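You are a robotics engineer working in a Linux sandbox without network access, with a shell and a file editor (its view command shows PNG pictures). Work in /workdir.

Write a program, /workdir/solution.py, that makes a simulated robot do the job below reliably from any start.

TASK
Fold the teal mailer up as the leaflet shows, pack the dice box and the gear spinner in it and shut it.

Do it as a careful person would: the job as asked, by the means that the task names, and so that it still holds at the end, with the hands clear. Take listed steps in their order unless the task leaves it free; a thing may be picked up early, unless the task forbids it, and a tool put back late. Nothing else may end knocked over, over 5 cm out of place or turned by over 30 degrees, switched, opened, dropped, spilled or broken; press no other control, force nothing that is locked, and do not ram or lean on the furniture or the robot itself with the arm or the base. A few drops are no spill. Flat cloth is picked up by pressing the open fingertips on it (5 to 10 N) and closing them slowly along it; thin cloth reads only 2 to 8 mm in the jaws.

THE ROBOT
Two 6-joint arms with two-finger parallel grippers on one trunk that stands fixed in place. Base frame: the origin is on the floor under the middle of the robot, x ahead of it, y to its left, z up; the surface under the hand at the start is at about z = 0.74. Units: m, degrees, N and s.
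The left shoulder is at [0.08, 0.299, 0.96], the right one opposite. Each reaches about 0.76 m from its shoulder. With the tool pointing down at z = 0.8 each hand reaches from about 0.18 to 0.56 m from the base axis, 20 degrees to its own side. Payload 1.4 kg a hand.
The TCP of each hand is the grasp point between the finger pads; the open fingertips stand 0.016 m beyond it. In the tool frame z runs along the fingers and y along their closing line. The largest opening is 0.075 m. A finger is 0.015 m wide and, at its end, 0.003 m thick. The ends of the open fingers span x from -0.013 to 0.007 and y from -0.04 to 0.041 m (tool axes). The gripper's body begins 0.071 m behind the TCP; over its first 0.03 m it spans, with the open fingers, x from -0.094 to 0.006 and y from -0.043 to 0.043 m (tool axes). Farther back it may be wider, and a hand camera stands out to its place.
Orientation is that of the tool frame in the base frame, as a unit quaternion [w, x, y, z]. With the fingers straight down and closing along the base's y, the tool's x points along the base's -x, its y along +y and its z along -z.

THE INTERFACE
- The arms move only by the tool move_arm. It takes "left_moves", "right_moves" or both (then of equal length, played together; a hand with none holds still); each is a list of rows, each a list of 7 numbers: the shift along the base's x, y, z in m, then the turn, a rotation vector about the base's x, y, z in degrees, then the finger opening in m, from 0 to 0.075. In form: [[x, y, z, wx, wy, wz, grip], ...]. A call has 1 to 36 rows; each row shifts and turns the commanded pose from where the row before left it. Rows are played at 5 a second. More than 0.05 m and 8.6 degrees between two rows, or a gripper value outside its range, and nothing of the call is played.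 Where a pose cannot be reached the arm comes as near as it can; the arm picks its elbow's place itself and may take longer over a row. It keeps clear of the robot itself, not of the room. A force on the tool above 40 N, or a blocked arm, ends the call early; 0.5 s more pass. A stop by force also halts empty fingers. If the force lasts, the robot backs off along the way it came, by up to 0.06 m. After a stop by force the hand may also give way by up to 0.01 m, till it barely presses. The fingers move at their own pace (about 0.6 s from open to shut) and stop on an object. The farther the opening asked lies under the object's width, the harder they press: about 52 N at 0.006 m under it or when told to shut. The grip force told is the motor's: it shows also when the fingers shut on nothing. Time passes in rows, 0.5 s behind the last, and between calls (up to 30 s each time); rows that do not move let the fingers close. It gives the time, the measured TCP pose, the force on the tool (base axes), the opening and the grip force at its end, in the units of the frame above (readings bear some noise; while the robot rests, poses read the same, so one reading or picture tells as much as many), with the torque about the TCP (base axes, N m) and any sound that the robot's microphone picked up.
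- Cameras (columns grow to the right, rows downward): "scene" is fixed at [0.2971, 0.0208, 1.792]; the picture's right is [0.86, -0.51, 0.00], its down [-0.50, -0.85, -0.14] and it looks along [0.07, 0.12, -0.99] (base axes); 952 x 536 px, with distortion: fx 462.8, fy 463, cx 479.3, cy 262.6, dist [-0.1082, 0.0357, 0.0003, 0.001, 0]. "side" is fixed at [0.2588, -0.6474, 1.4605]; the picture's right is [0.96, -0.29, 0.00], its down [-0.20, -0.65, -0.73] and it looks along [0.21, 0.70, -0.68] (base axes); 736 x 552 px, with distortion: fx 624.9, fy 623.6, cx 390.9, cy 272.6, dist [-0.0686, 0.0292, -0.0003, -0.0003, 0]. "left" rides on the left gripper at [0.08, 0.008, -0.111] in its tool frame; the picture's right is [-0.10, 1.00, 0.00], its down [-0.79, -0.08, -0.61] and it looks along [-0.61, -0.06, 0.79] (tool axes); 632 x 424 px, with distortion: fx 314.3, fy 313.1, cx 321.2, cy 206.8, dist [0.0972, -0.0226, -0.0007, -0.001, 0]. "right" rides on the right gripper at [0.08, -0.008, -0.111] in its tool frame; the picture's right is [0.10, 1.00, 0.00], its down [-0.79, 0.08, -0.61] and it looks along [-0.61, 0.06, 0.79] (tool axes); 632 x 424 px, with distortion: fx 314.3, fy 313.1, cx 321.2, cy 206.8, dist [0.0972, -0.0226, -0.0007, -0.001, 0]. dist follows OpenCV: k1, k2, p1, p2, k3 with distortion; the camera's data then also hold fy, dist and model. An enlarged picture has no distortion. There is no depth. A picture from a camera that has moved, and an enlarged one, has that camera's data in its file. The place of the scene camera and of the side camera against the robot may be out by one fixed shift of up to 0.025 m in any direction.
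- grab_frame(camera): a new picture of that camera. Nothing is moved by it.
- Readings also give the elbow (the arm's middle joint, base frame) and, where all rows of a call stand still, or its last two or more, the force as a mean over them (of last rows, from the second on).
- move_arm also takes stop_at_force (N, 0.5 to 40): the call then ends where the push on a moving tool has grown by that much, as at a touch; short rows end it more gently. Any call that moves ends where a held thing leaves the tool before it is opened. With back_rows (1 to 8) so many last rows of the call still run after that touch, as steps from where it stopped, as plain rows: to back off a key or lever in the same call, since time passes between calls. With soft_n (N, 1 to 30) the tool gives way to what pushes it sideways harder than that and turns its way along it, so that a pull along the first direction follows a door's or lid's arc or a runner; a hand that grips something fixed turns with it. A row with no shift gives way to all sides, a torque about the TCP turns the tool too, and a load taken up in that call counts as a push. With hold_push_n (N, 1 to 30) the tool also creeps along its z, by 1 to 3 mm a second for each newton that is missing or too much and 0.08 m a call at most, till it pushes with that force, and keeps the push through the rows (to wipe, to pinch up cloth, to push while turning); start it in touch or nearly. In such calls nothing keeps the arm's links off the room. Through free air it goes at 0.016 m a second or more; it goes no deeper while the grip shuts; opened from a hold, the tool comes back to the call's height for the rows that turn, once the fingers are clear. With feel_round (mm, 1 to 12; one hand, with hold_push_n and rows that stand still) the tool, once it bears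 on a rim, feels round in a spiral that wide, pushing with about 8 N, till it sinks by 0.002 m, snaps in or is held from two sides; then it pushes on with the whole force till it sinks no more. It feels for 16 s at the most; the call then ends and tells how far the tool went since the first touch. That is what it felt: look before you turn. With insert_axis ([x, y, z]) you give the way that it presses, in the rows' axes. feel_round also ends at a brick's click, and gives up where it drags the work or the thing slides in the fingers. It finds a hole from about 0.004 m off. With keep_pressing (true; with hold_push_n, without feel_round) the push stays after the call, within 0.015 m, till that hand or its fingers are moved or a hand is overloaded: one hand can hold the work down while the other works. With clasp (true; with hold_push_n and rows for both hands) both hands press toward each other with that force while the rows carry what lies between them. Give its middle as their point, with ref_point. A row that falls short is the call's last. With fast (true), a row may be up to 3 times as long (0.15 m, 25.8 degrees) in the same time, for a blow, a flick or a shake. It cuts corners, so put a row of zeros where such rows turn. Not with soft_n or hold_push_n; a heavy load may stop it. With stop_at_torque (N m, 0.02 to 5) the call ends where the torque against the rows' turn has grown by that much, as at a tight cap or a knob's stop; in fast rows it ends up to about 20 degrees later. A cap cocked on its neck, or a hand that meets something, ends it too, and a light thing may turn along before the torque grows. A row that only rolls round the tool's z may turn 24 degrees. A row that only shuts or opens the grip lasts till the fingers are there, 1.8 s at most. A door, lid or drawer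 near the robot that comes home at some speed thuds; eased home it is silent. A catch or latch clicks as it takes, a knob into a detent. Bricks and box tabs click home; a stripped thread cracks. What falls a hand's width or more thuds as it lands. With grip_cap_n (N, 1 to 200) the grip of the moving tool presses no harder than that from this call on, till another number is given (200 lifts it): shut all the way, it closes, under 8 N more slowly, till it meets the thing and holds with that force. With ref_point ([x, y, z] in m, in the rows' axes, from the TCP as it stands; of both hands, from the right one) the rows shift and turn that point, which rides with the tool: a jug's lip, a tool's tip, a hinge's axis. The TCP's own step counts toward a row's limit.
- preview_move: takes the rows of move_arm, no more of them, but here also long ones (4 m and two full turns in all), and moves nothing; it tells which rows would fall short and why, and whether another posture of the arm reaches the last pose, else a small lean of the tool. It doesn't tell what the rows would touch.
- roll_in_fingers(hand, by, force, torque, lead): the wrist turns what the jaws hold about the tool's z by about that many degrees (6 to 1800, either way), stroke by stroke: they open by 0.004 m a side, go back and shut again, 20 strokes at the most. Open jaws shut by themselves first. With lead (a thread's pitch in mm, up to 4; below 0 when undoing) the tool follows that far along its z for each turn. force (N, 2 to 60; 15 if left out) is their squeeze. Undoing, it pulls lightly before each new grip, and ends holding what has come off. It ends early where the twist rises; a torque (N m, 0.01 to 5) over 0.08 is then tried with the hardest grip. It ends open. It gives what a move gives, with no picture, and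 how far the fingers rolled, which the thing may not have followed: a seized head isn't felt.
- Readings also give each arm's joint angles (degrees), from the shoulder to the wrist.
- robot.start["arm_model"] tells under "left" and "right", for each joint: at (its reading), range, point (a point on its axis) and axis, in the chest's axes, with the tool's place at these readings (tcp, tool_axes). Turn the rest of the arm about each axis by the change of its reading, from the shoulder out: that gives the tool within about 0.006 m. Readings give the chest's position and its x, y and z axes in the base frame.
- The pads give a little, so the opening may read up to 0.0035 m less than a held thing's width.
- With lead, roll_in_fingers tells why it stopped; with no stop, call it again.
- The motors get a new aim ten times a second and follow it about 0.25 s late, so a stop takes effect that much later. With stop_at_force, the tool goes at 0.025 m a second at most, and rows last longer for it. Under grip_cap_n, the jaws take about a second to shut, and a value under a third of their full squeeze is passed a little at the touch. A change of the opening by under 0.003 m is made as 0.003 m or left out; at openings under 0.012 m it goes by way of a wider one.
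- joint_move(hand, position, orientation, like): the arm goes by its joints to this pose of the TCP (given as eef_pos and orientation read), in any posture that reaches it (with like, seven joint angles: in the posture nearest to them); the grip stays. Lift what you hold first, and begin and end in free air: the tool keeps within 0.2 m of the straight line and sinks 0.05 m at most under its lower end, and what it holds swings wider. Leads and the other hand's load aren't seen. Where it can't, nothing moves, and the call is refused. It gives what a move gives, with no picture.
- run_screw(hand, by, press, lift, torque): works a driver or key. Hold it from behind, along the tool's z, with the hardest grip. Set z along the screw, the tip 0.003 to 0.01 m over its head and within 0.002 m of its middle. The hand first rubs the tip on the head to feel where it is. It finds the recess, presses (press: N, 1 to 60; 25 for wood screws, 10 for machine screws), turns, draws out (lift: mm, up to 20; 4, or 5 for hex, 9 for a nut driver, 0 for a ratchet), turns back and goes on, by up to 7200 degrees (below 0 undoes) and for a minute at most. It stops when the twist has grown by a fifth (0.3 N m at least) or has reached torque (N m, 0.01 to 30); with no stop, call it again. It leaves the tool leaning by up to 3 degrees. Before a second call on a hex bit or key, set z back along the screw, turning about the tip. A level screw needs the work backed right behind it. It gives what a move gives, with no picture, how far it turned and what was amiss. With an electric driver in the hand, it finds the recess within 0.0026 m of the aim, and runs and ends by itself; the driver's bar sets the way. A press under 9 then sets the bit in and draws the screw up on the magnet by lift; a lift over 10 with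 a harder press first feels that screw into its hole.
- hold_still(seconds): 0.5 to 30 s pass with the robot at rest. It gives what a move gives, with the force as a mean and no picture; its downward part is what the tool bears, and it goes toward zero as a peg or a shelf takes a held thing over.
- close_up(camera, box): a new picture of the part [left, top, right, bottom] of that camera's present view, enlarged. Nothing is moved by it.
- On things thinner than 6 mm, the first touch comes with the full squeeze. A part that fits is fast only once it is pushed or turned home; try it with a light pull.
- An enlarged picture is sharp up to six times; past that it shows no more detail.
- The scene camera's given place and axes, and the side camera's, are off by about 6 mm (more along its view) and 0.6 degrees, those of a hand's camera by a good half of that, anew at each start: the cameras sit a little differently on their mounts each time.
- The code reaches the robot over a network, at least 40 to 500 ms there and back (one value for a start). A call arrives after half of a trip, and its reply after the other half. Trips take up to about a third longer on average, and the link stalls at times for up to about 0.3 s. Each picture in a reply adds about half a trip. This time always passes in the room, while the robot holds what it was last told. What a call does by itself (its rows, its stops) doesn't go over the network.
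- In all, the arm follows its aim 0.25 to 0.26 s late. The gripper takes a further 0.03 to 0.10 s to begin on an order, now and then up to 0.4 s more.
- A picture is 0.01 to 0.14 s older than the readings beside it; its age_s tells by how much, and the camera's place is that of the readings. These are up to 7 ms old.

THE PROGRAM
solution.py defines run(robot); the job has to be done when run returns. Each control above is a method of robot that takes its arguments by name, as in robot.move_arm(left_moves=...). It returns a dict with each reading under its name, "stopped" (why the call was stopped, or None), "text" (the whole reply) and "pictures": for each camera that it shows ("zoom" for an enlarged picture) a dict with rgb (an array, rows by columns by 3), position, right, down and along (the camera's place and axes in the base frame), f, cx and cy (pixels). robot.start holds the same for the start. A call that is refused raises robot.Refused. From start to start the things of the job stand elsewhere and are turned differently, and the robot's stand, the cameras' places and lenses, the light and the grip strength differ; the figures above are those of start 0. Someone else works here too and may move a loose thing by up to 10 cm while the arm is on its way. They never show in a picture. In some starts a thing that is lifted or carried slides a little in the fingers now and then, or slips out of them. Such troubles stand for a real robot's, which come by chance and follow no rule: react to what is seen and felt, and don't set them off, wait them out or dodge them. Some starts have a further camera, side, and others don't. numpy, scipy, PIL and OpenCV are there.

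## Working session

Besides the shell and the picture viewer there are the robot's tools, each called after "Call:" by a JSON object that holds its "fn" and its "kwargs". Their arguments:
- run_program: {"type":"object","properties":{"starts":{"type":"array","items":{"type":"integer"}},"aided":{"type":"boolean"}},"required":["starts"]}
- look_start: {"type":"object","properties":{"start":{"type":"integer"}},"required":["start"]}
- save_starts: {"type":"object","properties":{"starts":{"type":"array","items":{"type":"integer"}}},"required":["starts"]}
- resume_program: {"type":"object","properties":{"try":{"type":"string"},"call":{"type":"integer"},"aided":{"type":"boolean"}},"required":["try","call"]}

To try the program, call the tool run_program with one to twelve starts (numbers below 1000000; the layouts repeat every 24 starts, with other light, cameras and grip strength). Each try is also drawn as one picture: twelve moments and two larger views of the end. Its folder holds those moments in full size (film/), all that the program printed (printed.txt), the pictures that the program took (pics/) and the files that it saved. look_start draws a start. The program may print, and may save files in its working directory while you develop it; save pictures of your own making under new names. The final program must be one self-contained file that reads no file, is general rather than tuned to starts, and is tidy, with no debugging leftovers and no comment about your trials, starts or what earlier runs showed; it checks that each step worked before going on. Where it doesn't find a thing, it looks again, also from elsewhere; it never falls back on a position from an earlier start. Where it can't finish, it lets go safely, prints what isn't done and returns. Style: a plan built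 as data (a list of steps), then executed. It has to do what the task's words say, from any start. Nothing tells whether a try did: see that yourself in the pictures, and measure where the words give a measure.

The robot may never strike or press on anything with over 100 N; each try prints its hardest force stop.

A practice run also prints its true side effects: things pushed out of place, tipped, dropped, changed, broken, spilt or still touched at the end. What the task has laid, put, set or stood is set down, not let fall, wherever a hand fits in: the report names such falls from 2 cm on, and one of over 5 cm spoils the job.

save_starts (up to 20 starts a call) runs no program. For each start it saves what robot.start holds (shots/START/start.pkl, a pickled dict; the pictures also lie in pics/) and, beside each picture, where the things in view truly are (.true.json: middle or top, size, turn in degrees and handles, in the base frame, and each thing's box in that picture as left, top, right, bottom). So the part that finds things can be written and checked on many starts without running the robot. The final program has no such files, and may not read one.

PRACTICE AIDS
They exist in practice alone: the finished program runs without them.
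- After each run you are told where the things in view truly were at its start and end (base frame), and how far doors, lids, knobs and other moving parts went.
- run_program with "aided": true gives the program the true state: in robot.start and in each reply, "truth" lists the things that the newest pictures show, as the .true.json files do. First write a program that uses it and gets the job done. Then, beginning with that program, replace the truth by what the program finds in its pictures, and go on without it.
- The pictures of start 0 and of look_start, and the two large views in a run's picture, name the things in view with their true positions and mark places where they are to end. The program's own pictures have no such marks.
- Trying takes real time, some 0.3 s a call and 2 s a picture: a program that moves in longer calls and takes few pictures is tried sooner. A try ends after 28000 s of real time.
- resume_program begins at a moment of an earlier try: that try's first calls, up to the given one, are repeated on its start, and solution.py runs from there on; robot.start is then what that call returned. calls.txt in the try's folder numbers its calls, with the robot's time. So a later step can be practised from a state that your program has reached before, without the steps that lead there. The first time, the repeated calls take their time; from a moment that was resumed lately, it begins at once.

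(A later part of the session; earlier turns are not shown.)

```bash
cd /workdir && cat rl.sh rv.sh mk.sh && ls runs | tail -5 && wc -l dev/*.py && sh rl.sh | tail -70
```

```text
# rl.sh [RUN] : steps, sees, warnings;  rv.sh RUN FROM TO : all notes between calls
d=$(python3 mont.py "$@"); echo $d; grep -E 'SEE|!!|==|CRASH|FAILED|DONE|calib|^D |moved|item at' $d/log.txt | sed 's/stops so far.*//; s/(the readings.*//' | cut -c1-200
awk -v a=$2 -v b=$3 '/^\[[0-9]+\]/{n=substr($1,2)+0} n>=a&&n<=b&&NF' runs/$1*/log.txt | cut -c1-230
cat dev/core.py dev/model.py dev/see.py dev/job.py dev/steps.py dev/items.py dev/plan.py dev/dbg.py exp/$1.py > solution.py; echo "run=guard(run)" >> solution.py
050_start0
051_start0
052_start0
053_start0
054_start0
   481 dev/core.py
   111 dev/dbg.py
   125 dev/dbg_old.py
   239 dev/items.py
   124 dev/job.py
    25 dev/kin.py
    39 dev/lib0.py
    26 dev/lib1.py
    49 dev/model.py
   107 dev/off.py
    59 dev/plan.py
   179 dev/see.py
   144 dev/sim.py
   479 dev/steps.py
    58 dev/vis0.py
  2245 total
runs/054_start0
[224] == fold the front wall up
[248] 360s SEE 451,-6,-85 front=84
[248] == draw the mailer nearer
[256] 375s SEE 416,2,-90 
[256] == fold the left ears in
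[286] 423s SEE 416,2,-90 front=76 back=63 lfe=96 lbe=94
[286] == fold the right ears in
[315] 474s SEE 417,2,-90 rfe=92 rbe=94
[315] == tip the right wall up
[324] 496s SEE 417,4,-90 ri=5(-3)
[324] == tip the right wall up
[333] 516s SEE 416,7,-90 ri=11
[333] == fold the right wall up and roll it in
   !! 369 move_arm  heard: click
[378] 597s SEE 422,2,-87 front=88 back=88 lfe=92 lbe=88 rbe=89 ro=90 rt=89(+3) ri=90(-3)
[378] == tip the left wall up
   !! 382 move_arm  the left forearm leant on something, up to 8 N
[387] 618s SEE 426,-7,-89 li=8
[387] == fold the left wall up and roll it in
[421] 675s SEE 445,-18,-103 lfe=95(-4) lbe=92 lo=51(+24) lt=52(+39) li=11(+86) ri=88(+3)
[421] == fold the left wall up and roll it in
   !! 443 move_arm stopped in row 3 (left hand): the held thing left the tool; the commanded pose is now the measured one stopped in row 3 (left hand): the held thing left the tool; the commanded pose
   !! 450 move_arm  heard: click
[458] 739s SEE 441,-25,-107 lfe=90 lo=90 lt=81(+11) li=98
[458] == draw the mailer nearer
[466] 754s SEE 419,-1,-90 
[466] 754s item at -455 -3:  | d0,0,0
[466] == pack the gear spinner
[469] 760s gear spinner moved 6.1 0.0 grasp -157 -22:  | d0,0,0
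[481] 781s SEE 432,-1,-90 
[483] 781s item at -32 1:  | d0,0,0
[483] 781s item at 457 -21:  | d0,0,0
[483] == pack the dice box
[486] 786s dice box moved 1.7 -0.2 grasp 179 -22:  | d0,0,0
[498] 805s SEE 436,-2,-88 
[500] 805s item at 22 -3:  | d0,0,0
[500] == fold the right wing
[516] 847s SEE 438,-5,-89 rw=100 rt=91(-32)
[516] == fold the left wing
[532] 890s SEE 463,7,-96 lw=-1(+146) rt=91(-34)
[532] == fold the left wing
CRASH Trouble('the left hand cannot reach [0.5   0.156 0.869]') [('run', 1723), ('go', 1708), ('carry_out', 1606), ('fold_wing', 1299), ('flatten_wing', 1233), ('do', 820), ('move', 453), ('rows', 370
```

```bash
cd /workdir && cat dev/core.py
```

```text
from collections import namedtuple

import cv2
import numpy as np
from scipy.optimize import least_squares
from scipy.spatial.transform import Rotation, Slerp

MM = 0.001
TABLE = 0.74
CARD = 2.7 * MM
SIDES = ("left", "right")
JOINTS = [0, 1, 3, 4, 5, 6]


def turn(vector):
    """Rotation matrix of a rotation vector in degrees."""
    return Rotation.from_rotvec(np.radians(np.asarray(vector, float))).as_matrix()


def turn_of(matrix):
    """Rotation vector in degrees of a rotation matrix."""
    return np.degrees(Rotation.from_matrix(matrix).as_rotvec())


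def frame(rotation=None, place=(0, 0, 0)):
    T = np.eye(4)
    if rotation is not None:
        T[:3, :3] = rotation
    T[:3, 3] = place
    return T


def inverse(T):
    return frame(T[:3, :3].T, -T[:3, :3].T @ T[:3, 3])


def apply(T, points):
    return np.asarray(points, float) @ T[:3, :3].T + T[:3, 3]


def orthonormal(matrix):
    u, _, v = np.linalg.svd(matrix)
    return u @ v


def blend(A, B, t):
    return frame(turn(t * turn_of(B[:3, :3] @ A[:3, :3].T)) @ A[:3, :3], A[:3, 3] + t * (B[:3, 3] - A[:3, 3]))


def gap(A, B):
    """Shift (m) and turn (rad) that take pose B to pose A."""
    return np.r_[A[:3, 3] - B[:3, 3], np.radians(turn_of(A[:3, :3] @ B[:3, :3].T))]


def nudged(T, step):
    return frame(turn(np.degrees(step[3:])) @ T[:3, :3], T[:3, 3] + step[:3])


# ---------------------------------------------------------------- cameras

class View:
    """A picture with its lens and the camera's pose."""

    def __init__(self, picture, pose=None, bodies=()):
        self.rgb = picture["rgb"]
        self.f = np.array([picture["f"], picture.get("fy", picture["f"])], float)
        self.c = np.array([picture["cx"], picture["cy"]], float)
        self.dist = np.array(picture.get("dist", np.zeros(5)), float)
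        told = frame(orthonormal(np.c_[picture["right"], picture["down"], picture["along"]]), picture["position"])
        self.pose = told if pose is None else pose
        self.smooth = cv2.GaussianBlur(self.rgb.astype("f4"), (0, 0), 0.7)
        self.green = self.smooth[..., 1] - self.smooth[..., 0]
        self.teal = np.clip(self.green / (self.smooth[..., :2].sum(2) + 12) / 0.3, 0, 1)
        self.hide(bodies)

    def hide(self, bodies):
        """Leave out the picture's border and what lies behind these convex bodies."""
        free = np.zeros(self.teal.shape, "u1")
        free[4:-4, 4:-4] = 1
        for corners in bodies:
            if ((corners - self.pose[:3, 3]) @ self.pose[:3, 2]).min() > 0.01:
                cv2.fillConvexPoly(free, cv2.convexHull(self.project(corners).astype("i4")), 0)
        self.free = free.astype("f4")
        self.coarse = cv2.resize((2 * self.teal - 1) * self.free, None, fx=0.25, fy=0.25, interpolation=cv2.INTER_AREA)

    def project(self, points, pose=None):
        pose = self.pose if pose is None else pose
        d = (np.asarray(points, float) - pose[:3, 3]) @ pose[:3, :3]
        z = np.maximum(d[..., 2], 1e-3)
        x, y = d[..., 0] / z, d[..., 1] / z
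        k1, k2, p1, p2, k3 = self.dist
        r2 = np.minimum(x * x + y * y, 3.0)
        k = 1 + r2 * (k1 + r2 * (k2 + r2 * k3))
        return np.stack([x * k + 2 * p1 * x * y + p2 * (r2 + 2 * x * x),
                         y * k + p1 * (r2 + 2 * y * y) + 2 * p2 * x * y], -1) * self.f + self.c

    def on_level(self, pixels, z):
        """The points at height z that these pixels show."""
        K = np.array([[self.f[0], 0, self.c[0]], [0, self.f[1], self.c[1]], [0, 0, 1]])
        xy = cv2.undistortPoints(np.asarray(pixels, float).reshape(-1, 1, 2), K, self.dist).reshape(-1, 2)
        rays = np.c_[xy, np.ones(len(xy))] @ self.pose[:3, :3].T
        return self.pose[:3, 3] + rays * ((z - self.pose[2, 3]) / rays[:, 2:])

    def sample(self, pixels, image=None):
        pixels = np.clip(pixels, -1e4, 1e4).astype("f4")
        return cv2.remap(self.smooth if image is None else image, pixels[..., 0], pixels[..., 1],
                         cv2.INTER_LINEAR, borderValue=(np.nan,) * 3)


def edge_normals(view, points, along, outward, pose=None):
    """Pixels of edge points and the edges' outward unit normals in the picture."""
    uv = view.project(points, pose)
    t = view.project(points + along * MM, pose) - uv
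    n = np.c_[-t[:, 1], t[:, 0]] / (np.linalg.norm(t, axis=1)[:, None] + 1e-9)
    side = ((view.project(points + outward * MM, pose) - uv) * n).sum(1)
    return uv, n * np.where(side < 0, -1, 1)[:, None]


def peak(score):
    """Index of each row's maximum, to a fraction, and its height."""
    i = np.arange(len(score))
    k = np.clip(score.argmax(1), 1, score.shape[1] - 2)
    a, b, c = score[i, k - 1], score[i, k], score[i, k + 1]
    part = np.where((a > 0) & (c > 0), 0.5 * (a - c) / np.minimum(a - 2 * b + c, -1e-6), 0)
    return k + np.clip(part, -1, 1), b


def pixel_slope(view, points, normals, pose=None):
    """Pixels that the points move along their normals for each metre that they are shifted along x, y and z."""
    uv = view.project(points, pose)
    return np.stack([((view.project(points + 1e-4 * e, pose) - uv) * normals).sum(1) * 1e4 for e in np.eye(3)], 1)


FINGER_EDGES = [  # from, to (x, y beyond the pad, z in mm), number of points, outward direction
    ((5.06, 3.93, 13), (4.85, 7.29, -5), 8, (0, 1, 0)),
    ((4.99, 9.14, -13), (4.82, 19.8, -38), 10, (0, 1, 0)),
    ((1.98, 0.45, 16.17), (-5.02, 0.48, 16.14), 3, (0, -1, 0)),
    ((-10.32, 0.57, 11.98), (-21.47, 0.76, 0), 6, (0, -1, 0)),
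    ((-25.09, 1.08, -4.02), (-43.5, 2.38, -24.03), 8, (0, -1, 0)),
    ((5.1, 1.0, 16.02), (5.1, 1.8, 16.02), 3, (1, 0, 1)),
]


def fit_mount(views, mount):
    """The hand camera's pose in the tool frame, from the outline of the wide open fingers."""
    points, along, outward = [], [], []
    for sign in (1, -1):
        for a, b, n, out in FINGER_EDGES:
            flip = np.array([1, sign, 1])
            points += list((np.linspace(a, b, n) + [0, 37.5, 0]) * flip * MM)
            along += [np.subtract(b, a) * flip / np.linalg.norm(np.subtract(b, a))] * n
            outward += [np.multiply(out, flip)] * n
    points, along, outward = np.array(points), np.array(along), np.array(outward, float)
    view = views[0]
    light = np.max([v.smooth.mean(2) for v in views], 0)
    prior = np.diag(1 / np.r_[[3 * MM] * 3, [np.radians(0.3)] * 3] ** 2)
    tool = frame(None, mount[:3, 3])
    start = tool
    for reach in (22, 18, 14, 10, 8, 6, 4, 3, 3, 3):
        camera = frame(mount[:3, :3])
        local = apply(frame(tool[:3, :3], tool[:3, 3] - 2 * start[:3, 3]), np.zeros(3))
        here = (points - start[:3, 3]) @ tool[:3, :3].T + local + start[:3, 3]
        uv, n = edge_normals(view, here, along, outward, camera)
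        steps = np.arange(-reach - 1, reach + 1.01, 0.5)
        profile = view.sample(uv[:, None] + steps[None, :, None] * n[:, None], light)
        k, height = peak(np.nan_to_num(profile[:, 4:] - profile[:, :-4]))
        miss = -reach + 0.5 * k
        slope = pixel_slope(view, here, n, camera)
        J = np.c_[slope, np.cross(here - local - start[:3, 3], slope)]
        step = np.zeros(6)
        for _ in range(5):
            w = (height > 8) / (1 + ((miss - J @ step) / (reach / 6)) ** 2) / (reach / 8) ** 2
            step = np.linalg.solve(J.T @ (J * w[:, None]) + prior, J.T @ (w * miss) - prior @ gap(tool, start))
        tool = nudged(tool, step)
    seen = frame(tool[:3, :3], tool[:3, 3] - start[:3, 3] - tool[:3, :3] @ start[:3, 3])
    return inverse(seen) @ frame(mount[:3, :3]), float(np.median(np.abs(miss)))


# ---------------------------------------------------------------- the arms

class Arm:
    """Kinematics of one arm, with what has been learnt about the errors of its readings."""

    STIFFNESS = np.array([80, 80, 80, 10, 10, 10.0])
    MASSES = (1.47, 0.98, 0.47, 0.4, 0.6)
    ERROR_MEAN = np.r_[np.zeros(6), [0.05] * 6, [0.15] * 6, -0.14, [-0.04] * 5]
    ERROR_SPREAD = np.r_[0.7, 0.7, 0.7, 2, 2, 2, 0.01, 0.08, 0.15, 0.3, 0.6, 0.6, [0.1] * 6, [0.04] * 6]
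    TOOL_SPREAD = np.r_[[1.5 * MM] * 3, [np.radians(0.2)] * 3]

    def __init__(self, start, side):
        model = start["arm_model"][side]
        chest = frame(orthonormal(np.array(start["chest axes"]).T), start["chest position"])
        self.side = side
        self.q0 = np.radians(np.array(model["at"])[JOINTS])
        self.limits = np.radians(np.array(model["range"])[JOINTS])
        self.axes = np.array(model["axis"])[JOINTS] @ chest[:3, :3].T
        self.axes /= np.linalg.norm(self.axes, axis=1)[:, None]
        self.points = apply(chest, np.array(model["point"])[JOINTS])
        self.home = chest @ frame(orthonormal(np.array(model["tool_axes"]).T), model["tcp"])
        self.cross = [np.cross(np.eye(3), a) for a in self.axes]
        self.errors = self.ERROR_MEAN.copy()
        self.tool = np.zeros(6)
        self.heading = np.zeros(6)
        self.lead = np.radians(np.outer([-1, 1], [0.17, 0.6, 0.4, 0.2, 0.35, 0.25]))
        self.q = self.q0.copy()
        self.read(start)
        self.mount = inverse(self.reading) @ View(start["pictures"][side]).pose
        self.aim = self.reading
        self.goal = self.q.copy()
        self.push = np.zeros(6)
        self.load = np.zeros(6)
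        self.grip = min(start[side + "_width"], 0.075)

    def chain(self, q):
        """Tool pose, joint axes and points on them."""
        R, t = np.eye(3), np.zeros(3)
        axes, points = np.empty((6, 3)), np.empty((6, 3))
        for i, (d, K) in enumerate(zip(q - self.q0, self.cross)):
            axes[i], points[i] = R @ self.axes[i], R @ self.points[i] + t
            R = R @ (np.eye(3) + np.sin(d) * K + (1 - np.cos(d)) * K @ K)
            t = points[i] - R @ self.points[i]
        return frame(R, t) @ self.home, axes, points

    def jacobian(self, q):
        T, axes, points = self.chain(q)
        return T, np.vstack([np.cross(axes, T[:3, 3] - points).T, axes.T])

    def features(self, q, heading):
        """What each joint's error depends on: nothing, the torque that it bears, its sign, the last motion."""
        T, axes, p = self.chain(q)
        centres = np.array([(p[1] + p[2]) / 2, (p[2] + p[3]) / 2, p[4], p[5], apply(T, [-0.043, 0, -0.08])])
        torque = -np.cross(axes, T[:3, 3] - p) @ self.load[:3] - axes @ self.load[3:]
        for j in range(1, 6):
            arm = (np.array(self.MASSES[j - 1:])[:, None] * (centres[j - 1:] - p[j])).sum(0)
            torque[j] += 9.81 * (axes[j, 1] * arm[0] - axes[j, 0] * arm[1])
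        return np.array([np.ones(6), torque, np.tanh(torque / 0.1), heading])

    def joint_error(self, q, heading):
        return np.radians((self.features(q, heading) * self.errors.reshape(4, 6)).sum(0))

    def true_pose(self, q, heading):
        return self.chain(q + self.joint_error(q, heading))[0] @ nudged(np.eye(4), self.tool)

    def solve(self, T, q, steps=40):
        """Joint angles near q that put the bare chain at T, and what is left over in m."""
        weight = np.array([1, 1, 1, 0.2, 0.2, 0.2])
        for _ in range(steps):
            now, J = self.jacobian(q)
            e, J = gap(T, now) * weight, J * weight[:, None]
            if np.abs(e).max() < 2e-5:
                break
            d = np.linalg.solve(J.T @ J + 1e-4 * np.eye(6), J.T @ e)
            q = np.clip(q + d * min(1, 0.4 / (np.abs(d).max() + 1e-12)), self.limits[:, 0], self.limits[:, 1])
        return q, float(np.linalg.norm(e))

    def joints_for(self, T, q, heading):
        """The joint readings at which the tool truly is at T."""
        error = self.joint_error(q, heading)
        q, left = self.solve(T @ inverse(nudged(np.eye(4), self.tool)), q + error)
        return q - self.joint_error(q - error, heading), left

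    def strain(self, q, load):
        """How far the joints have to be led for the tool to exert this force and torque."""
        return self.jacobian(q)[1].T @ load / self.STIFFNESS

    def read(self, reply):
        w, x, y, z = reply[self.side + "_orientation"]
        self.reading = frame(Rotation.from_quat([x, y, z, w]).as_matrix(), reply[self.side + "_eef_pos"])
        q = np.radians(np.array(reply[self.side + "_joint angles"])[JOINTS])
        self.heading = np.clip(self.heading + np.degrees(q - self.q) / 0.15, -1, 1)
        self.q = q
        self.force = np.array(reply[self.side + "_force"])
        self.width = reply[self.side + "_width"]

    def slacken(self):
        """Note that the robot now aims the hand where it is."""
        self.aim, self.goal, self.push, self.load = self.reading, self.q.copy(), np.zeros(6), np.zeros(6)

    @property
    def pose(self):
        return self.true_pose(self.q, self.heading)

    def bodies(self):
        """The corners of the fingers and of the gripper's body, with a margin."""
        cuts = [[(x, self.width / MM / 2 + y, z) for x in (7, heel) for y in (-2, thick)] for z, heel, thick in ((18, -9, 5), (-13, -36, 11), (-66, -94, 34))]
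        parts = [np.multiply(a + b, [1, sign, 1]) for a, b in zip(cuts, cuts[1:]) for sign in (1, -1)]
        parts.append([(x, y, z) for x in (9, -96) for y in (-62, 62) for z in (-58, -100)])
        return [apply(self.pose, np.array(corners) * MM) for corners in parts]


def calibrate(arms, sightings, mailers):
    """Fit both arms' errors and the mailer's poses to (side, joints, heading, mailer index, tool pose on the mailer)."""
    size = 30
    n = 2 * size + 3 * len(mailers)
    spread = np.r_[np.tile(np.r_[Arm.ERROR_SPREAD, Arm.TOOL_SPREAD], 2), [0.1, 0.1, 0.3] * len(mailers)]
    noise = np.r_[[0.7 * MM] * 3, [np.radians(0.13)] * 3]
    for _ in range(4):
        now = np.r_[np.concatenate([np.r_[arms[s].errors - Arm.ERROR_MEAN, arms[s].tool] for s in SIDES]), np.zeros(n - 2 * size)]
        H, g, misses = np.diag(1 / spread ** 2), -now / spread ** 2, []
        for side, q, heading, index, seen in sightings:
            arm, at = arms[side], size * SIDES.index(side)
            T, M = arm.true_pose(q, heading), mailers[index]
            joint = arm.jacobian(q + arm.joint_error(q, heading))[1]
            J = np.zeros((6, n))
            J[:, at:at + 24] = np.hstack([joint * np.radians(f) for f in arm.features(q, heading)])
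            J[:3, at + 24:at + 27] = J[3:, at + 27:at + 30] = T[:3, :3]
            k = 2 * size + 3 * index
            J[0, k] = J[1, k + 1] = J[5, k + 2] = -1
            J[:3, k + 2] = -np.cross([0, 0, 1], T[:3, 3] - M[:3, 3])
            miss = gap(M @ seen, T)
            w = 1 / noise ** 2 / (1 + np.mean((miss / noise) ** 2) / 9) ** 0.5
            H += J.T @ (J * w[:, None])
            g += J.T @ (w * miss)
            misses.append(miss)
        step = np.linalg.solve(H, g)
        for i, side in enumerate(SIDES):
            arms[side].errors += step[size * i:size * i + 24]
            arms[side].tool += step[size * i + 24:size * i + 30]
        for i, (x, y, a) in enumerate(step[2 * size:].reshape(-1, 3)):
            mailers[i] = nudged(mailers[i], np.array([x, y, 0, 0, 0, a]))
    return np.array(misses)


class Way:
    """A waypoint: the tool's pose (None: stay), the opening, and a force to exert at a point of the tool."""

    def __init__(self, pose=None, grip=None, force=(0, 0, 0), point=(0, 0, 0.016), rows=1):
        self.pose, self.grip, self.rows = pose, grip, rows
        self.force, self.point = np.array(force, float), np.array(point, float)


class Rig:
    """Both arms, moved by true tool poses."""

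    def __init__(self, robot):
        self.robot = robot
        self.arms = {side: Arm(robot.start, side) for side in SIDES}
        self.lenses = {camera: View(robot.start["pictures"][camera]) for camera in ("scene", *SIDES)}
        self.scene = self.lenses["scene"].pose
        self.reply = robot.start
        self.adrift = False

    def call(self, name, **arguments):
        self.reply = getattr(self.robot, name)(**arguments)
        if "left_eef_pos" in self.reply:
            for arm in self.arms.values():
                arm.read(self.reply)
        return self.reply

    def look(self, camera, points=None):
        """A new picture; with points, an enlarged one of the part that holds them."""
        pose = self.arms[camera].pose @ self.arms[camera].mount if camera in SIDES else self.scene
        lens = self.lenses[camera]
        if points is not None:
            pixels = np.clip(lens.project(points, pose), 0, lens.teal.shape[::-1])
            box = [int(v) for v in (*pixels.min(0), *pixels.max(0))]
        if points is None or min(box[2] - box[0], box[3] - box[1]) < 20:
            picture = self.call("grab_frame", camera=camera)["pictures"][camera]
        else:
            picture = self.call("close_up", camera=camera, box=box)["pictures"]["zoom"]
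        return View(picture, pose, [body for arm in self.arms.values() for body in arm.bodies()])

    def rows(self, arm, poses, grips, loads):
        """Rows through true poses; each joint is led by what its friction takes."""
        rows, q, heading, before = [], arm.goal, arm.heading, (arm.aim, arm.grip, arm.push, arm.load)
        for T, grip, arm.load in zip(poses, grips, loads):
            new, left = arm.joints_for(T, q, heading)
            if left > 0.003:
                arm.aim, arm.grip, arm.push, arm.load = before
                raise Trouble(f"the {arm.side} hand cannot reach {T[:3, 3].round(3)}")
            heading = np.clip(heading + np.degrees(new - q) / 0.15, -1, 1)
            arm.push = np.clip(arm.push + 8 * (new - q), arm.lead[0], arm.lead[1])
            q = new
            rows += self.rows_to(arm, q + arm.push + arm.strain(q, arm.load), grip)
        arm.goal = q
        return rows

    def rows_to(self, arm, q, grip):
        aim = arm.chain(np.clip(q, arm.limits[:, 0], arm.limits[:, 1]))[0]
        step = gap(aim, arm.aim)
        arm.aim, arm.grip = aim, grip
        n = int(max(np.linalg.norm(step[:3]) / 0.049, np.degrees(np.linalg.norm(step[3:])) / 8.5)) + 1
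        return [[float(v) for v in (*step[:3] / n, *np.degrees(step[3:]) / n, grip)]] * n

    def play(self, rows, **options):
        n = max(len(r) for r in rows.values())
        rows = {s: r + [[0.0] * 6 + [self.arms[s].grip]] * (n - len(r)) for s, r in rows.items()}
        for i in range(0, n, 36):
            reply = self.call("move_arm", **{s + "_moves": r[i:i + 36] for s, r in rows.items()}, **options)
            self.adrift |= bool(reply["stopped"]) or "out of reach" in reply["text"]
            if reply["stopped"]:
                self.take_up(rows)
                return False
            for side, arm in self.arms.items():
                if f"{side} hand out of reach" in reply["text"] and np.linalg.norm(gap(arm.chain(arm.goal)[0], arm.reading)[:3]) > 4 * MM:
                    arm.slacken()
                    return False
        return True

    def take_up(self, moved):
        """A stop leaves both hands slack where they are; one that was holding the work takes up its aim again."""
        rows = {}
        for side, arm in self.arms.items():
            if side in moved:
                arm.slacken()
            else:
                arm.aim = arm.reading
                rows[side + "_moves"] = self.rows_to(arm, arm.goal + arm.push + arm.strain(arm.goal, arm.load), arm.grip)
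        if rows:
            self.call("move_arm", **rows)

    def anchor(self):
        """In free air: tell the robot outright where the hands are aimed, should its aims have drifted from these."""
        for side, arm in self.arms.items():
            if self.adrift or np.degrees(np.abs(arm.goal - arm.q)).max() > 1.5:
                x, y, z, w = Rotation.from_matrix(arm.aim[:3, :3]).as_quat().tolist()
                self.call("joint_move", hand=side, position=arm.aim[:3, 3].tolist(), orientation=[w, x, y, z], like=np.insert(np.degrees(arm.goal), 2, 0).tolist())
        self.adrift = False

    def reaches(self, side, poses):
        """Whether the hand can go through these poses, by its own joints' ranges and by the robot's word."""
        arm = self.arms[side]
        q, last, rows = arm.goal, arm.aim, []
        for T in poses:
            q, left = arm.joints_for(T, q, arm.heading)
            spare = np.degrees(np.minimum(q - arm.limits[:, 0], arm.limits[:, 1] - q))
            if left > 0.001 or spare.min() < 6 or spare[2] < 15 or (arm.chain(q)[0] @ arm.mount)[0, 3] < 0.21:
                return False
            step, last = gap(arm.chain(q)[0], last), arm.chain(q)[0]
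            rows.append([*step[:3].tolist(), *np.degrees(step[3:]).tolist(), 0.075])
        return "fall short" not in self.call("preview_move", **{side + "_moves": rows})["text"]

    def move(self, paths, speed=0.15, **options):
        """paths: for each hand a list of ways; the hands pass their waypoints together."""
        arms = {s: self.arms[s] for s in paths}
        last = {s: (a.true_pose(a.goal, a.heading), a.grip, a.load) for s, a in arms.items()}
        poses, grips, loads = ({s: [] for s in paths} for _ in range(3))
        for i in range(max(len(p) for p in paths.values())):
            ends, pivots, n = {}, {}, 1
            for s, path in paths.items():
                way = path[min(i, len(path) - 1)]
                T = last[s][0] if way.pose is None else way.pose
                load = np.r_[way.force, np.cross(T[:3, :3] @ way.point, way.force)]
                ends[s], pivots[s] = (T, last[s][1] if way.grip is None else way.grip, load), frame(None, way.point)
                step = gap(T @ pivots[s], last[s][0] @ pivots[s])
                length, angle = np.linalg.norm(step[:3]), np.linalg.norm(step[3:])
                n = max(n, way.rows, int(max(length, 0.12 * angle) / (speed / 5) + 0.999), int(np.degrees(angle) / 7.5) + 1)
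            for s, pivot in pivots.items():
                poses[s] += [blend(last[s][0] @ pivot, ends[s][0] @ pivot, k / n) @ inverse(pivot) for k in range(1, n + 1)]
                grips[s] += [ends[s][1]] * n
                loads[s] += list(np.linspace(last[s][2], ends[s][2], n + 1)[1:])
            last = ends
        return self.play({s: self.rows(arms[s], poses[s], grips[s], loads[s]) for s in paths}, **options)

    def settle(self, sides, within=1.0 * MM, tries=3):
        """In free air: bring the hands to their goals against the joints' friction."""
        for _ in range(tries):
            rows = {}
            for side in sides:
                arm = self.arms[side]
                miss = arm.goal - arm.q
                J = arm.jacobian(arm.q)[1]
                if np.linalg.norm(J[:3] @ miss) < within and np.abs(miss).max() < np.radians(0.6):
                    continue
                held = arm.push + miss
                width = arm.lead[1] - arm.lead[0]
                for j in range(6):
                    way = int(arm.heading[j] > 0)
                    if abs(arm.heading[j]) > 0.99 and abs(arm.push[j] - arm.lead[way, j]) < 1e-4:
                        arm.lead[way, j] = held[j]
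                        arm.lead[1 - way, j] = held[j] + (width[j] if way == 0 else -width[j])
                    if abs(miss[j]) > np.radians(0.08):
                        arm.push[j] = arm.lead[int(miss[j] > 0), j]
                rows[side] = self.rows_to(arm, arm.goal + arm.push, arm.grip)
            if not rows:
                return
            self.play(rows)


class Trouble(Exception):
    """A step cannot go on as it was meant to."""
```

```bash
cd /workdir && cat dev/model.py dev/see.py dev/job.py
```

```text
# ---------------------------------------------------------------- the mailer's panels

def panel_table():
    """Each panel's parent, a point of its crease, the way it extends from there and its outline, in mm on the flat blank."""
    def both(half):
        return half + [(-x, y) for x, y in half[::-1]]

    table = {
        "base": (None, (0, 0), (0, 1), both([(83.2, -51.5), (83.2, 51.5)])),
        "front": ("base", (0, -51.5), (0, -1), both([(0.1, -101.2), (5.4, -102.6), (9.8, -107.1), (11.3, -112.2), (80.4, -112.2), (80.4, -51.5)])),
        "back": ("base", (0, 51.5), (0, 1), both([(80.4, 51.5), (80.4, 112.5)])),
        "lid": ("back", (0, 112.5), (0, 1), both([(72.6, 112.5), (72.6, 212.1)])),
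        "tuck": ("lid", (0, 212.1), (0, 1), both([(67.3, 212.1), (67.3, 244), (65.6, 252.4), (60.8, 259.8), (53.4, 264.6), (45.1, 266.2)]))}
    ear = [(79.85, 54.8), (122.9, 54.8), (126.9, 58.8), (126.9, 94.5), (102.3, 108.7), (79.85, 110.1)]
    wing = [(72.1, 115.3), (82, 117), (88.9, 120), (97.6, 125.5), (106.2, 133.5), (115.7, 145.2), (123.5, 157.3), (123.5, 186.7), (72.1, 205.1)]
    sided = {
        "front ear": ("front", 79.85, [(x, -y) for x, y in ear[::-1]]),
        "back ear": ("back", 79.85, ear),
        "wing": ("lid", 72.1, wing),
        "outer": ("base", 83.2, [(83.2, -51.4), (89.7, -52.9), (144.4, -52.9), (144.4, 52.9), (89.7, 52.9), (83.2, 51.4)]),
        "top": ("outer", 144.4, [(144.4, -48.6), (151.1, -48.3), (151.1, 48.3), (144.4, 48.6)]),
        "inner": ("top", 151.1, [(151.1, -48.3), (209.6, -45.6), (209.6, 45.6), (151.1, 48.3)])}
    for side, s in (("left", -1), ("right", 1)):
        for name, (parent, x, outline) in sided.items():
            parent = f"{side} {parent}" if parent in sided else parent
            table[f"{side} {name}"] = (parent, (s * x, 0), (s, 0), [(s * u, v) for u, v in outline[::s]])
    return table


PANELS = panel_table()
CREASES = [name for name in PANELS if name != "base"]


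def crease_line(name):
    """A point on a panel's crease and the axis that it folds about, on the flat blank."""
    _, (x, y), (u, v), _ = PANELS[name]
    return np.array([x * MM, y * MM, CARD / 2]), np.array([v, -u, 0.0])


def panel_poses(pose, angles):
    """For each panel, the move that takes it from the flat blank to where it is."""
    poses = {"base": pose}
    for name in CREASES:
        point, axis = crease_line(name)
        R = turn(axis * angles.get(name, 0))
        poses[name] = poses[PANELS[name][0]] @ frame(R, point - R @ point)
    return poses


# ---------------------------------------------------------------- seeing the mailer

def panel_rims():
    """Points on the panels' rims with their panel, their direction and whether the card is cut there; and the panels as rasters."""
    rasters = np.zeros((len(PANELS), 1200, 900), "u1")
    for raster, (_, _, _, outline) in zip(rasters, PANELS.values()):
        cv2.fillPoly(raster, [np.round((np.array(outline) * 2 + [450, 600]) * 16).astype("i4")], 1, shift=4)
    card, rims = rasters.max(0), []
    for k, (_, _, _, outline) in enumerate(PANELS.values()):
        for a, b in zip(np.array(outline), np.roll(outline, -1, 0)):
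            length = np.linalg.norm(b - a)
            t, n = (b - a) / length, int(length / 6 + 0.3)
            for s in (np.arange(n) + 0.5) / max(n, 1):
                p = a + s * (b - a)
                column, row = np.round((p + [t[1], -t[0]]) * 2 + [450, 600]).astype(int)
                rims.append((*p * MM, CARD / 2, *t, 0, k, not card[row, column]))
    rims = np.array(rims)
    return rims[:, :3], rims[:, 3:6], rims[:, 6].astype(int), rims[:, 7] > 0, rasters


RIM_POINT, RIM_ALONG, RIM_PANEL, RIM_CUT, RASTERS = panel_rims()


def carried_by(crease, name):
    return name is not None and (name == crease or carried_by(crease, PANELS[name][0]))


CARRIES = np.array([[carried_by(crease, name) for crease in CREASES] for name in PANELS])


def panel_stack(pose, angles):
    return np.array(list(panel_poses(pose, angles).values()))


def first_hit(stack, eye, points):
    """How far the first card lies along the rays from eye through the points, as a share of the points' distance."""
    origin = np.einsum("kji,kj->ki", stack[:, :3, :3], eye - stack[:, :3, 3])
    rays = (points - eye) @ stack[:, :3, :3]
    hits = []
    for face in (0, CARD):
        t = (face - origin[:, 2:]) / (rays[..., 2] + 1e-12)
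        cells = np.clip((origin[:, None, :2] + t[..., None] * rays[..., :2]) * 2000 + [450.5, 600.5], 0, [899, 1199]).astype(int)
        hits.append(np.where((RASTERS[np.arange(len(stack))[:, None], cells[..., 1], cells[..., 0]] > 0) & (t > 0), t, np.inf))
    return np.min(hits, (0, 1))


def visible_rims(view, stack):
    """The rim points at which this view should show teal ending, at the card's outline or at a cut edge:
    their places, pixels, outward normals, panels, and the pixels that a millimetre takes there."""
    eye, R = view.pose[:3, 3], stack[RIM_PANEL, :3, :3]
    middle = np.einsum("nij,nj->ni", R, RIM_POINT) + stack[RIM_PANEL, :3, 3]
    along, normal = np.einsum("nij,nj->ni", R, RIM_ALONG), R[:, :, 2]
    outward, distance = np.cross(along, normal), np.linalg.norm(eye - middle, axis=1)
    sight, scale = (eye - middle) / distance[:, None], view.f[0] * MM / distance
    across = np.cross(along, sight)
    across /= np.linalg.norm(across, axis=1)[:, None]
    thickness, depth = (across * normal).sum(1), (across * outward).sum(1)
    shown = first_hit(stack, eye, middle + CARD / 2 * outward) > 1 - CARD / distance
    cut = RIM_CUT & ((sight * outward).sum(1) > 0) & (np.abs(thickness) * scale * CARD / MM > 1.5)
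    outline = np.flatnonzero(~cut & (np.abs(depth) > 0.08))
    cut = np.flatnonzero(cut & shown)
    index = np.r_[outline, cut, cut]
    face = np.r_[np.sign((sight * normal).sum(1))[outline], np.ones(len(cut)), -np.ones(len(cut))]
    ending = across[index] * np.r_[np.sign(depth[outline]), -np.sign(thickness[cut]), np.sign(thickness[cut])][:, None]
    points, n = middle[index] + normal[index] * face[:, None] * CARD / 2, len(outline)
    keep = np.isfinite(first_hit(stack, eye, points - 1.5 * MM * ending))
    keep[:n] &= np.isinf(first_hit(stack, eye, points[:n] + 4 * MM * ending[:n])) & np.isinf(first_hit(stack, eye, points[:n] + (CARD * np.abs(thickness[outline]) + 0.5 * MM)[:, None] * ending[:n]))
    keep[:n] &= np.abs(first_hit(stack, eye, points[:n] - 0.8 * MM * ending[:n]) - 1) < 15 * MM / distance[outline]
    pixels, normals = edge_normals(view, points, along[index], ending)
    keep &= view.sample(pixels[:, None], view.free)[:, 0] > 0.99
    return points[keep], pixels[keep], normals[keep], RIM_PANEL[index][keep], scale[index][keep]


def teal_ends(view, pixels, normals, reach):
    """How far along each normal the teal ends, in pixels; nan where it does not."""
    steps = np.arange(-reach - 2, reach + 2.01, 0.5)
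    line = pixels[:, None] + steps[None, :, None] * normals[:, None]
    value, share = view.sample(line, view.green), view.sample(line, view.teal)
    ends = (share[:, :-8] > 0.55) & (share[:, 8:] < 0.45) | (share[:, :-8] > 0.55) & (share[:, 6:-2] < 0.45)
    fall = np.where(ends, value[:, 2:-6] - value[:, 6:-2], -1) / (1 + (steps[4:-4] / reach) ** 2)
    k, height = peak(np.nan_to_num(fall, nan=-1))
    return np.where(height > 0, 0.5 * k - reach, np.nan)


def likeness(views, pose, angles):
    """How well the views bear out this shape: by the teal that it covers and by the rims that are where it has them."""
    stack, score = panel_stack(pose, angles), 0
    for view in views:
        cover = np.zeros(view.coarse.shape, "u1")
        for T, (_, _, _, outline) in zip(stack, PANELS.values()):
            corners = view.project(apply(T, np.c_[outline, np.full(len(outline), 1.35)] * MM))
            cv2.fillPoly(cover, [np.round((corners - 1.5) * 4).astype("i4")], 1, shift=4)
        _, pixels, normals, _, scale = visible_rims(view, stack)
        if len(pixels):
            share = view.sample(pixels[:, None] + (np.arange(-2.4, 3.7, 0.6) * scale[:, None])[..., None] * normals[:, None], view.teal)
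            fall = (np.maximum.accumulate(share, 1) - share).max(1)
            score += np.nansum(np.minimum(fall, 0.6) / 0.6 - 0.4)
        score += view.coarse[cover > 0].sum() * (4 * np.linalg.norm(view.pose[:3, 3] - pose[:3, 3]) / view.f[0] / MM) ** 2 / 60
    return score


def fit_shape(views, pose, angles, pose_spread, spreads, view_spreads, reaches):
    """Fit the mailer's pose, its crease angles and the views' poses to the rims; reaches are in mm.
    Gives the pose, the angles, their uncertainty and, for each panel, how many rim points fit and how many there are."""
    prior = np.r_[pose_spread, np.radians([spreads[c] for c in CREASES]), np.ravel(view_spreads)] ** -2.0
    total, n = np.zeros(len(prior)), 6 + len(CREASES)
    for reach in reaches:
        stack, rows, misses, counts = panel_stack(pose, angles), [], [], 0
        hinges = np.array([apply(T, crease_line(c)[0]) for T, c in zip(stack[1:], CREASES)])
        axes = np.array([T[:3, :3] @ crease_line(c)[1] for T, c in zip(stack[1:], CREASES)])
        for i, view in enumerate(views):
            points, pixels, normals, panels, scale = visible_rims(view, stack)
            miss = teal_ends(view, pixels, normals, max(2, round(reach * np.median(scale)))) / scale if len(points) else scale
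            J, slope = np.zeros((len(points), len(prior))), pixel_slope(view, points, normals) / scale[:, None]
            J[:, :6] = np.c_[slope, np.cross(points - pose[:3, 3], slope)]
            J[:, 6:n] = np.einsum("ci,nci->nc", axes, np.cross(points[:, None] - hinges, slope[:, None])) * CARRIES[panels]
            J[:, n + 6 * i:n + 6 * i + 6] = -np.c_[slope, np.cross(points - view.pose[:3, 3], slope)]
            rows.append(J[np.isfinite(miss)])
            misses.append(miss[np.isfinite(miss)])
            counts += np.array([np.bincount(panels, w, len(PANELS)) for w in (np.abs(miss) < 1.2, None)])
        J, miss, step = np.vstack(rows), np.concatenate(misses), np.zeros(len(prior))
        for width in np.maximum(0.5, reach / np.array([2, 3, 4, 6, 6])):
            w = 1 / (1 + ((miss - J @ step) / width) ** 2) / (3 * width) ** 2
            H = J.T @ (J * w[:, None]) + np.diag(prior)
            step = np.linalg.solve(H, J.T @ (w * miss) - prior * total)
        total += step
        pose = nudged(pose, step[:6])
        angles = {c: angles[c] + np.degrees(d) for c, d in zip(CREASES, step[6:n])}
        for view, d in zip(views, step[n:].reshape(-1, 6)):
            view.pose = nudged(view.pose, d)
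    return pose, angles, dict(zip(CREASES, np.degrees(np.sqrt(np.diag(np.linalg.inv(H))[6:n])))), counts


def scan_creases(views, pose, angles, spreads):
    """Try each uncertain crease through its range, twice over, and keep the angles that the views bear out best."""
    best = dict(angles)
    for width, step in ((2.5, 3), (1, 2)):
        for crease in (c for c in CREASES if spreads[c] > 5):
            tries = best[crease] + np.arange(-width * spreads[crease], width * spreads[crease] + 1, step)
            tries = tries[(tries > (-60 if crease == "lid" else -8)) & (tries < 150)]
            best[crease] = max([*tries, best[crease]], key=lambda a: likeness(views, pose, {**best, crease: a}) - 1.5 * ((a - angles[crease]) / spreads[crease]) ** 2)
    return best


def measure(views, pose, angles, spreads):
    """The mailer's pose and crease angles near the expected ones, and the share of its rim that fits the views."""
    loose = [VIEW_SPREAD] * len(views)
    pose = fit_shape(views, pose, angles, POSE_SPREAD, spreads, np.multiply(loose, 1e-3), (16, 12, 9, 7, 5, 4))[0]
    doubt = spreads
    for _ in range(2):
        angles = scan_creases(views, pose, angles, doubt)
        pose, angles, _, (fitting, shown) = fit_shape(views, pose, angles, POSE_SPREAD, {c: min(spreads[c], 8) for c in CREASES}, loose, (6, 4, 3, 2, 2))
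        doubt = {c: 20 if fitting[k] < 0.4 * shown[k] - 2 and spreads[c] > 1 else 1 for k, c in enumerate(CREASES, 1)}
        if max(doubt.values()) == 1:
            break
    return pose, angles, fitting.sum() / max(shown.sum(), 100)


def table_map(view, image, cell=3 * MM, z=TABLE):
    """An image of the view as seen from straight above, over the whole work area: rows run along x, columns along y."""
    x, y = np.meshgrid(np.arange(0, 0.95, cell), np.arange(-0.66, 0.66, cell), indexing="ij")
    return np.nan_to_num(view.sample(view.project(np.dstack([x, y, np.full_like(x, z)])), image))


def search_mailer(view, pose, angles, turns):
    """The pose, turned by one of turns and shifted anywhere on the table, at which the mailer's outline covers the most teal."""
    seen, found = table_map(view, (2 * view.teal - 1) * view.free), []
    for a in turns:
        turned = pose @ frame(turn([0, 0, a]))
        cover = np.zeros((201, 201), "u1")
        for T, (_, _, _, outline) in zip(panel_stack(turned, angles), PANELS.values()):
            corners = view.on_level(view.project(apply(T, np.c_[outline, np.zeros(len(outline))] * MM)), TABLE)
            cv2.fillPoly(cover, [np.round(((corners - pose[:3, 3])[:, 1::-1] / (3 * MM) + 100) * 16).astype("i4")], 1, shift=4)
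        _, score, _, (column, row) = cv2.minMaxLoc(cv2.filter2D(seen, -1, cover.astype("f4"), borderType=cv2.BORDER_CONSTANT))
        found.append((score / cover.sum(), score, frame(turned[:3, :3], [3 * MM * row, 3 * MM * column - 0.66, TABLE])))
    share, _, pose = max(found, key=lambda f: f[1])
    return pose, share


# ---------------------------------------------------------------- moves in the mailer's frame
# x runs to the mailer's right, y toward its lid; places are in mm. Moves are written for the
# right hand (side 1) and mirrored for the left hand (side -1).

HAND = {1: "right", -1: "left"}
TIP = (-1, 0, 16)


def tool(yaw, roll=0, pitch=0):
    """Fingers down with the camera toward yaw, then turned about the tool's x and y."""
    return turn([0, 0, yaw]) @ np.diag([1.0, -1, -1]) @ turn([roll, 0, 0]) @ turn([0, pitch, 0])


def at(place, rotation, point=TIP, grip=None, force=(0, 0, 0), rows=1, on=None):
    """A waypoint that puts a point of the tool at a place of the mailer, or of a folded panel (on)."""
    pose = frame(rotation, (np.array(place, float) - rotation @ point) * MM)
    return Way(pose if on is None else on @ pose, None if grip is None else grip * MM, force, np.array(point) * MM, rows)


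def stay(grip=None, force=(0, 0, 0), point=TIP, rows=1):
    return Way(None, None if grip is None else grip * MM, force, np.array(point) * MM, rows)


def full(name):
    return name if name in PANELS else "right " + name.replace("_", " ")


def folded(name, **angles):
    """A panel's pose in the mailer's frame; the keywords name creases on the right side."""
    return panel_poses(np.eye(4), {full(k): v for k, v in angles.items()})[full(name)]


def turning(angles, rotations):
    """The tool's rotation as a function of a flap's angle, through the given ones."""
    between = Slerp(angles, Rotation.from_matrix(np.array(rotations)))
    return lambda angle: between(np.clip(angle, angles[0], angles[-1])).as_matrix()


def cos_sin(angle):
    return np.cos(np.radians(angle)), np.sin(np.radians(angle))


def lying(x, y, yaw):
    return frame(turn([0, 0, yaw]), [x, y, TABLE])


def yaw_of(T):
    return np.degrees(np.arctan2(T[1, 0], T[0, 0]))


def around(pose, angles, margin):
    """Points that enclose the mailer with a margin in mm."""
    corners = np.vstack([apply(T, np.c_[outline, np.zeros(len(outline))] * MM) for T, (_, _, _, outline) in zip(panel_stack(pose, angles), PANELS.values())])
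    return (corners[:, None] + np.vstack([np.eye(3), -np.eye(3)]) * margin * MM).reshape(-1, 3)


LOOKOUT = {HAND[side]: [at((350, -245 * side, 1035), tool(-109 * side, 0, -40), grip=75)] for side in HAND}
POSE_SPREAD = np.r_[0.01, 0.01, 0.0003, np.radians([0.15, 0.15, 6])]
VIEW_SPREAD = np.r_[[1 * MM] * 3, np.radians([0.15] * 3)]


class Job(Rig):
    """The hands at work on the mailer, whose pose and crease angles are as last seen."""

    def __init__(self, robot):
        super().__init__(robot)
        self.pose = lying(0.42, 0, 0)
        self.angles = dict.fromkeys(CREASES, 0.0)
        self.spreads = dict.fromkeys(CREASES, 1.0)
        self.usual = dict(self.spreads)
        self.lead = 1
        self.surveyed = False
        self.places = {}

    def crease(self, name, side):
        name = name.replace("_", " ")
        return name if name in PANELS else f"{HAND[side]} {name}"

    def expect(self, side, spread, **angles):
        """Note the angles that creases should have now, and by how much they may differ."""
        for name, angle in angles.items():
            crease = self.crease(name, side)
            self.angles[crease], self.spreads[crease], self.usual[crease] = angle, spread, min(spread, 5)

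    def stand_back(self):
        self.move(LOOKOUT, 0.3)
        self.anchor()

    def see(self):
        """Measure the mailer's pose and crease angles with the scene camera and both hands' cameras."""
        self.stand_back()
        for attempt in range(3):
            if attempt:
                for _ in range(2):
                    self.pose = search_mailer(self.look("scene"), self.pose, self.angles, range(-180, 180, 4) if attempt > 1 else range(-40, 41, 4))[0]
            views = [self.look(camera, around(self.pose, self.angles, 25)) for camera in self.lenses]
            pose, angles, share = measure(views, self.pose, self.angles, self.spreads)
            if share > 0.55:
                self.pose, self.angles, self.spreads = lying(*pose[:2, 3], yaw_of(pose)), angles, dict(self.usual)
                return
        raise Trouble("the mailer cannot be made out")

    def placed(self, side, way):
        across, swap = np.diag([side, 1, 1, 1.0]), np.diag([1, side, 1, 1.0])
        pose = None if way.pose is None else self.pose @ across @ way.pose @ swap
        return Way(pose, way.grip, self.pose[:3, :3] @ (way.force * [side, 1, 1]), way.point * [1, side, 1], way.rows)

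    def do(self, paths, speed=0.15, **options):
        return self.move({HAND[s]: [self.placed(s, way) for way in path] for s, path in paths.items()}, speed, **options)

    def where(self, side, point=TIP):
        """Where a point of the tool is now, mirrored like the moves."""
        T = inverse(self.pose) @ self.arms[HAND[side]].pose
        return apply(T, np.multiply(point, [1, side, 1]) * MM) * [side, 1, 1] / MM

    def angle(self, name, side=1):
        return self.angles[self.crease(name, side)]

    def panel(self, side, name, **angles):
        """A panel's pose as last seen, or with other crease angles, mirrored like the moves."""
        seen = {crease: self.angle(crease.replace("right ", ""), side) for crease in CREASES if "left" not in crease}
        return folded(name, **{**seen, **angles})
```

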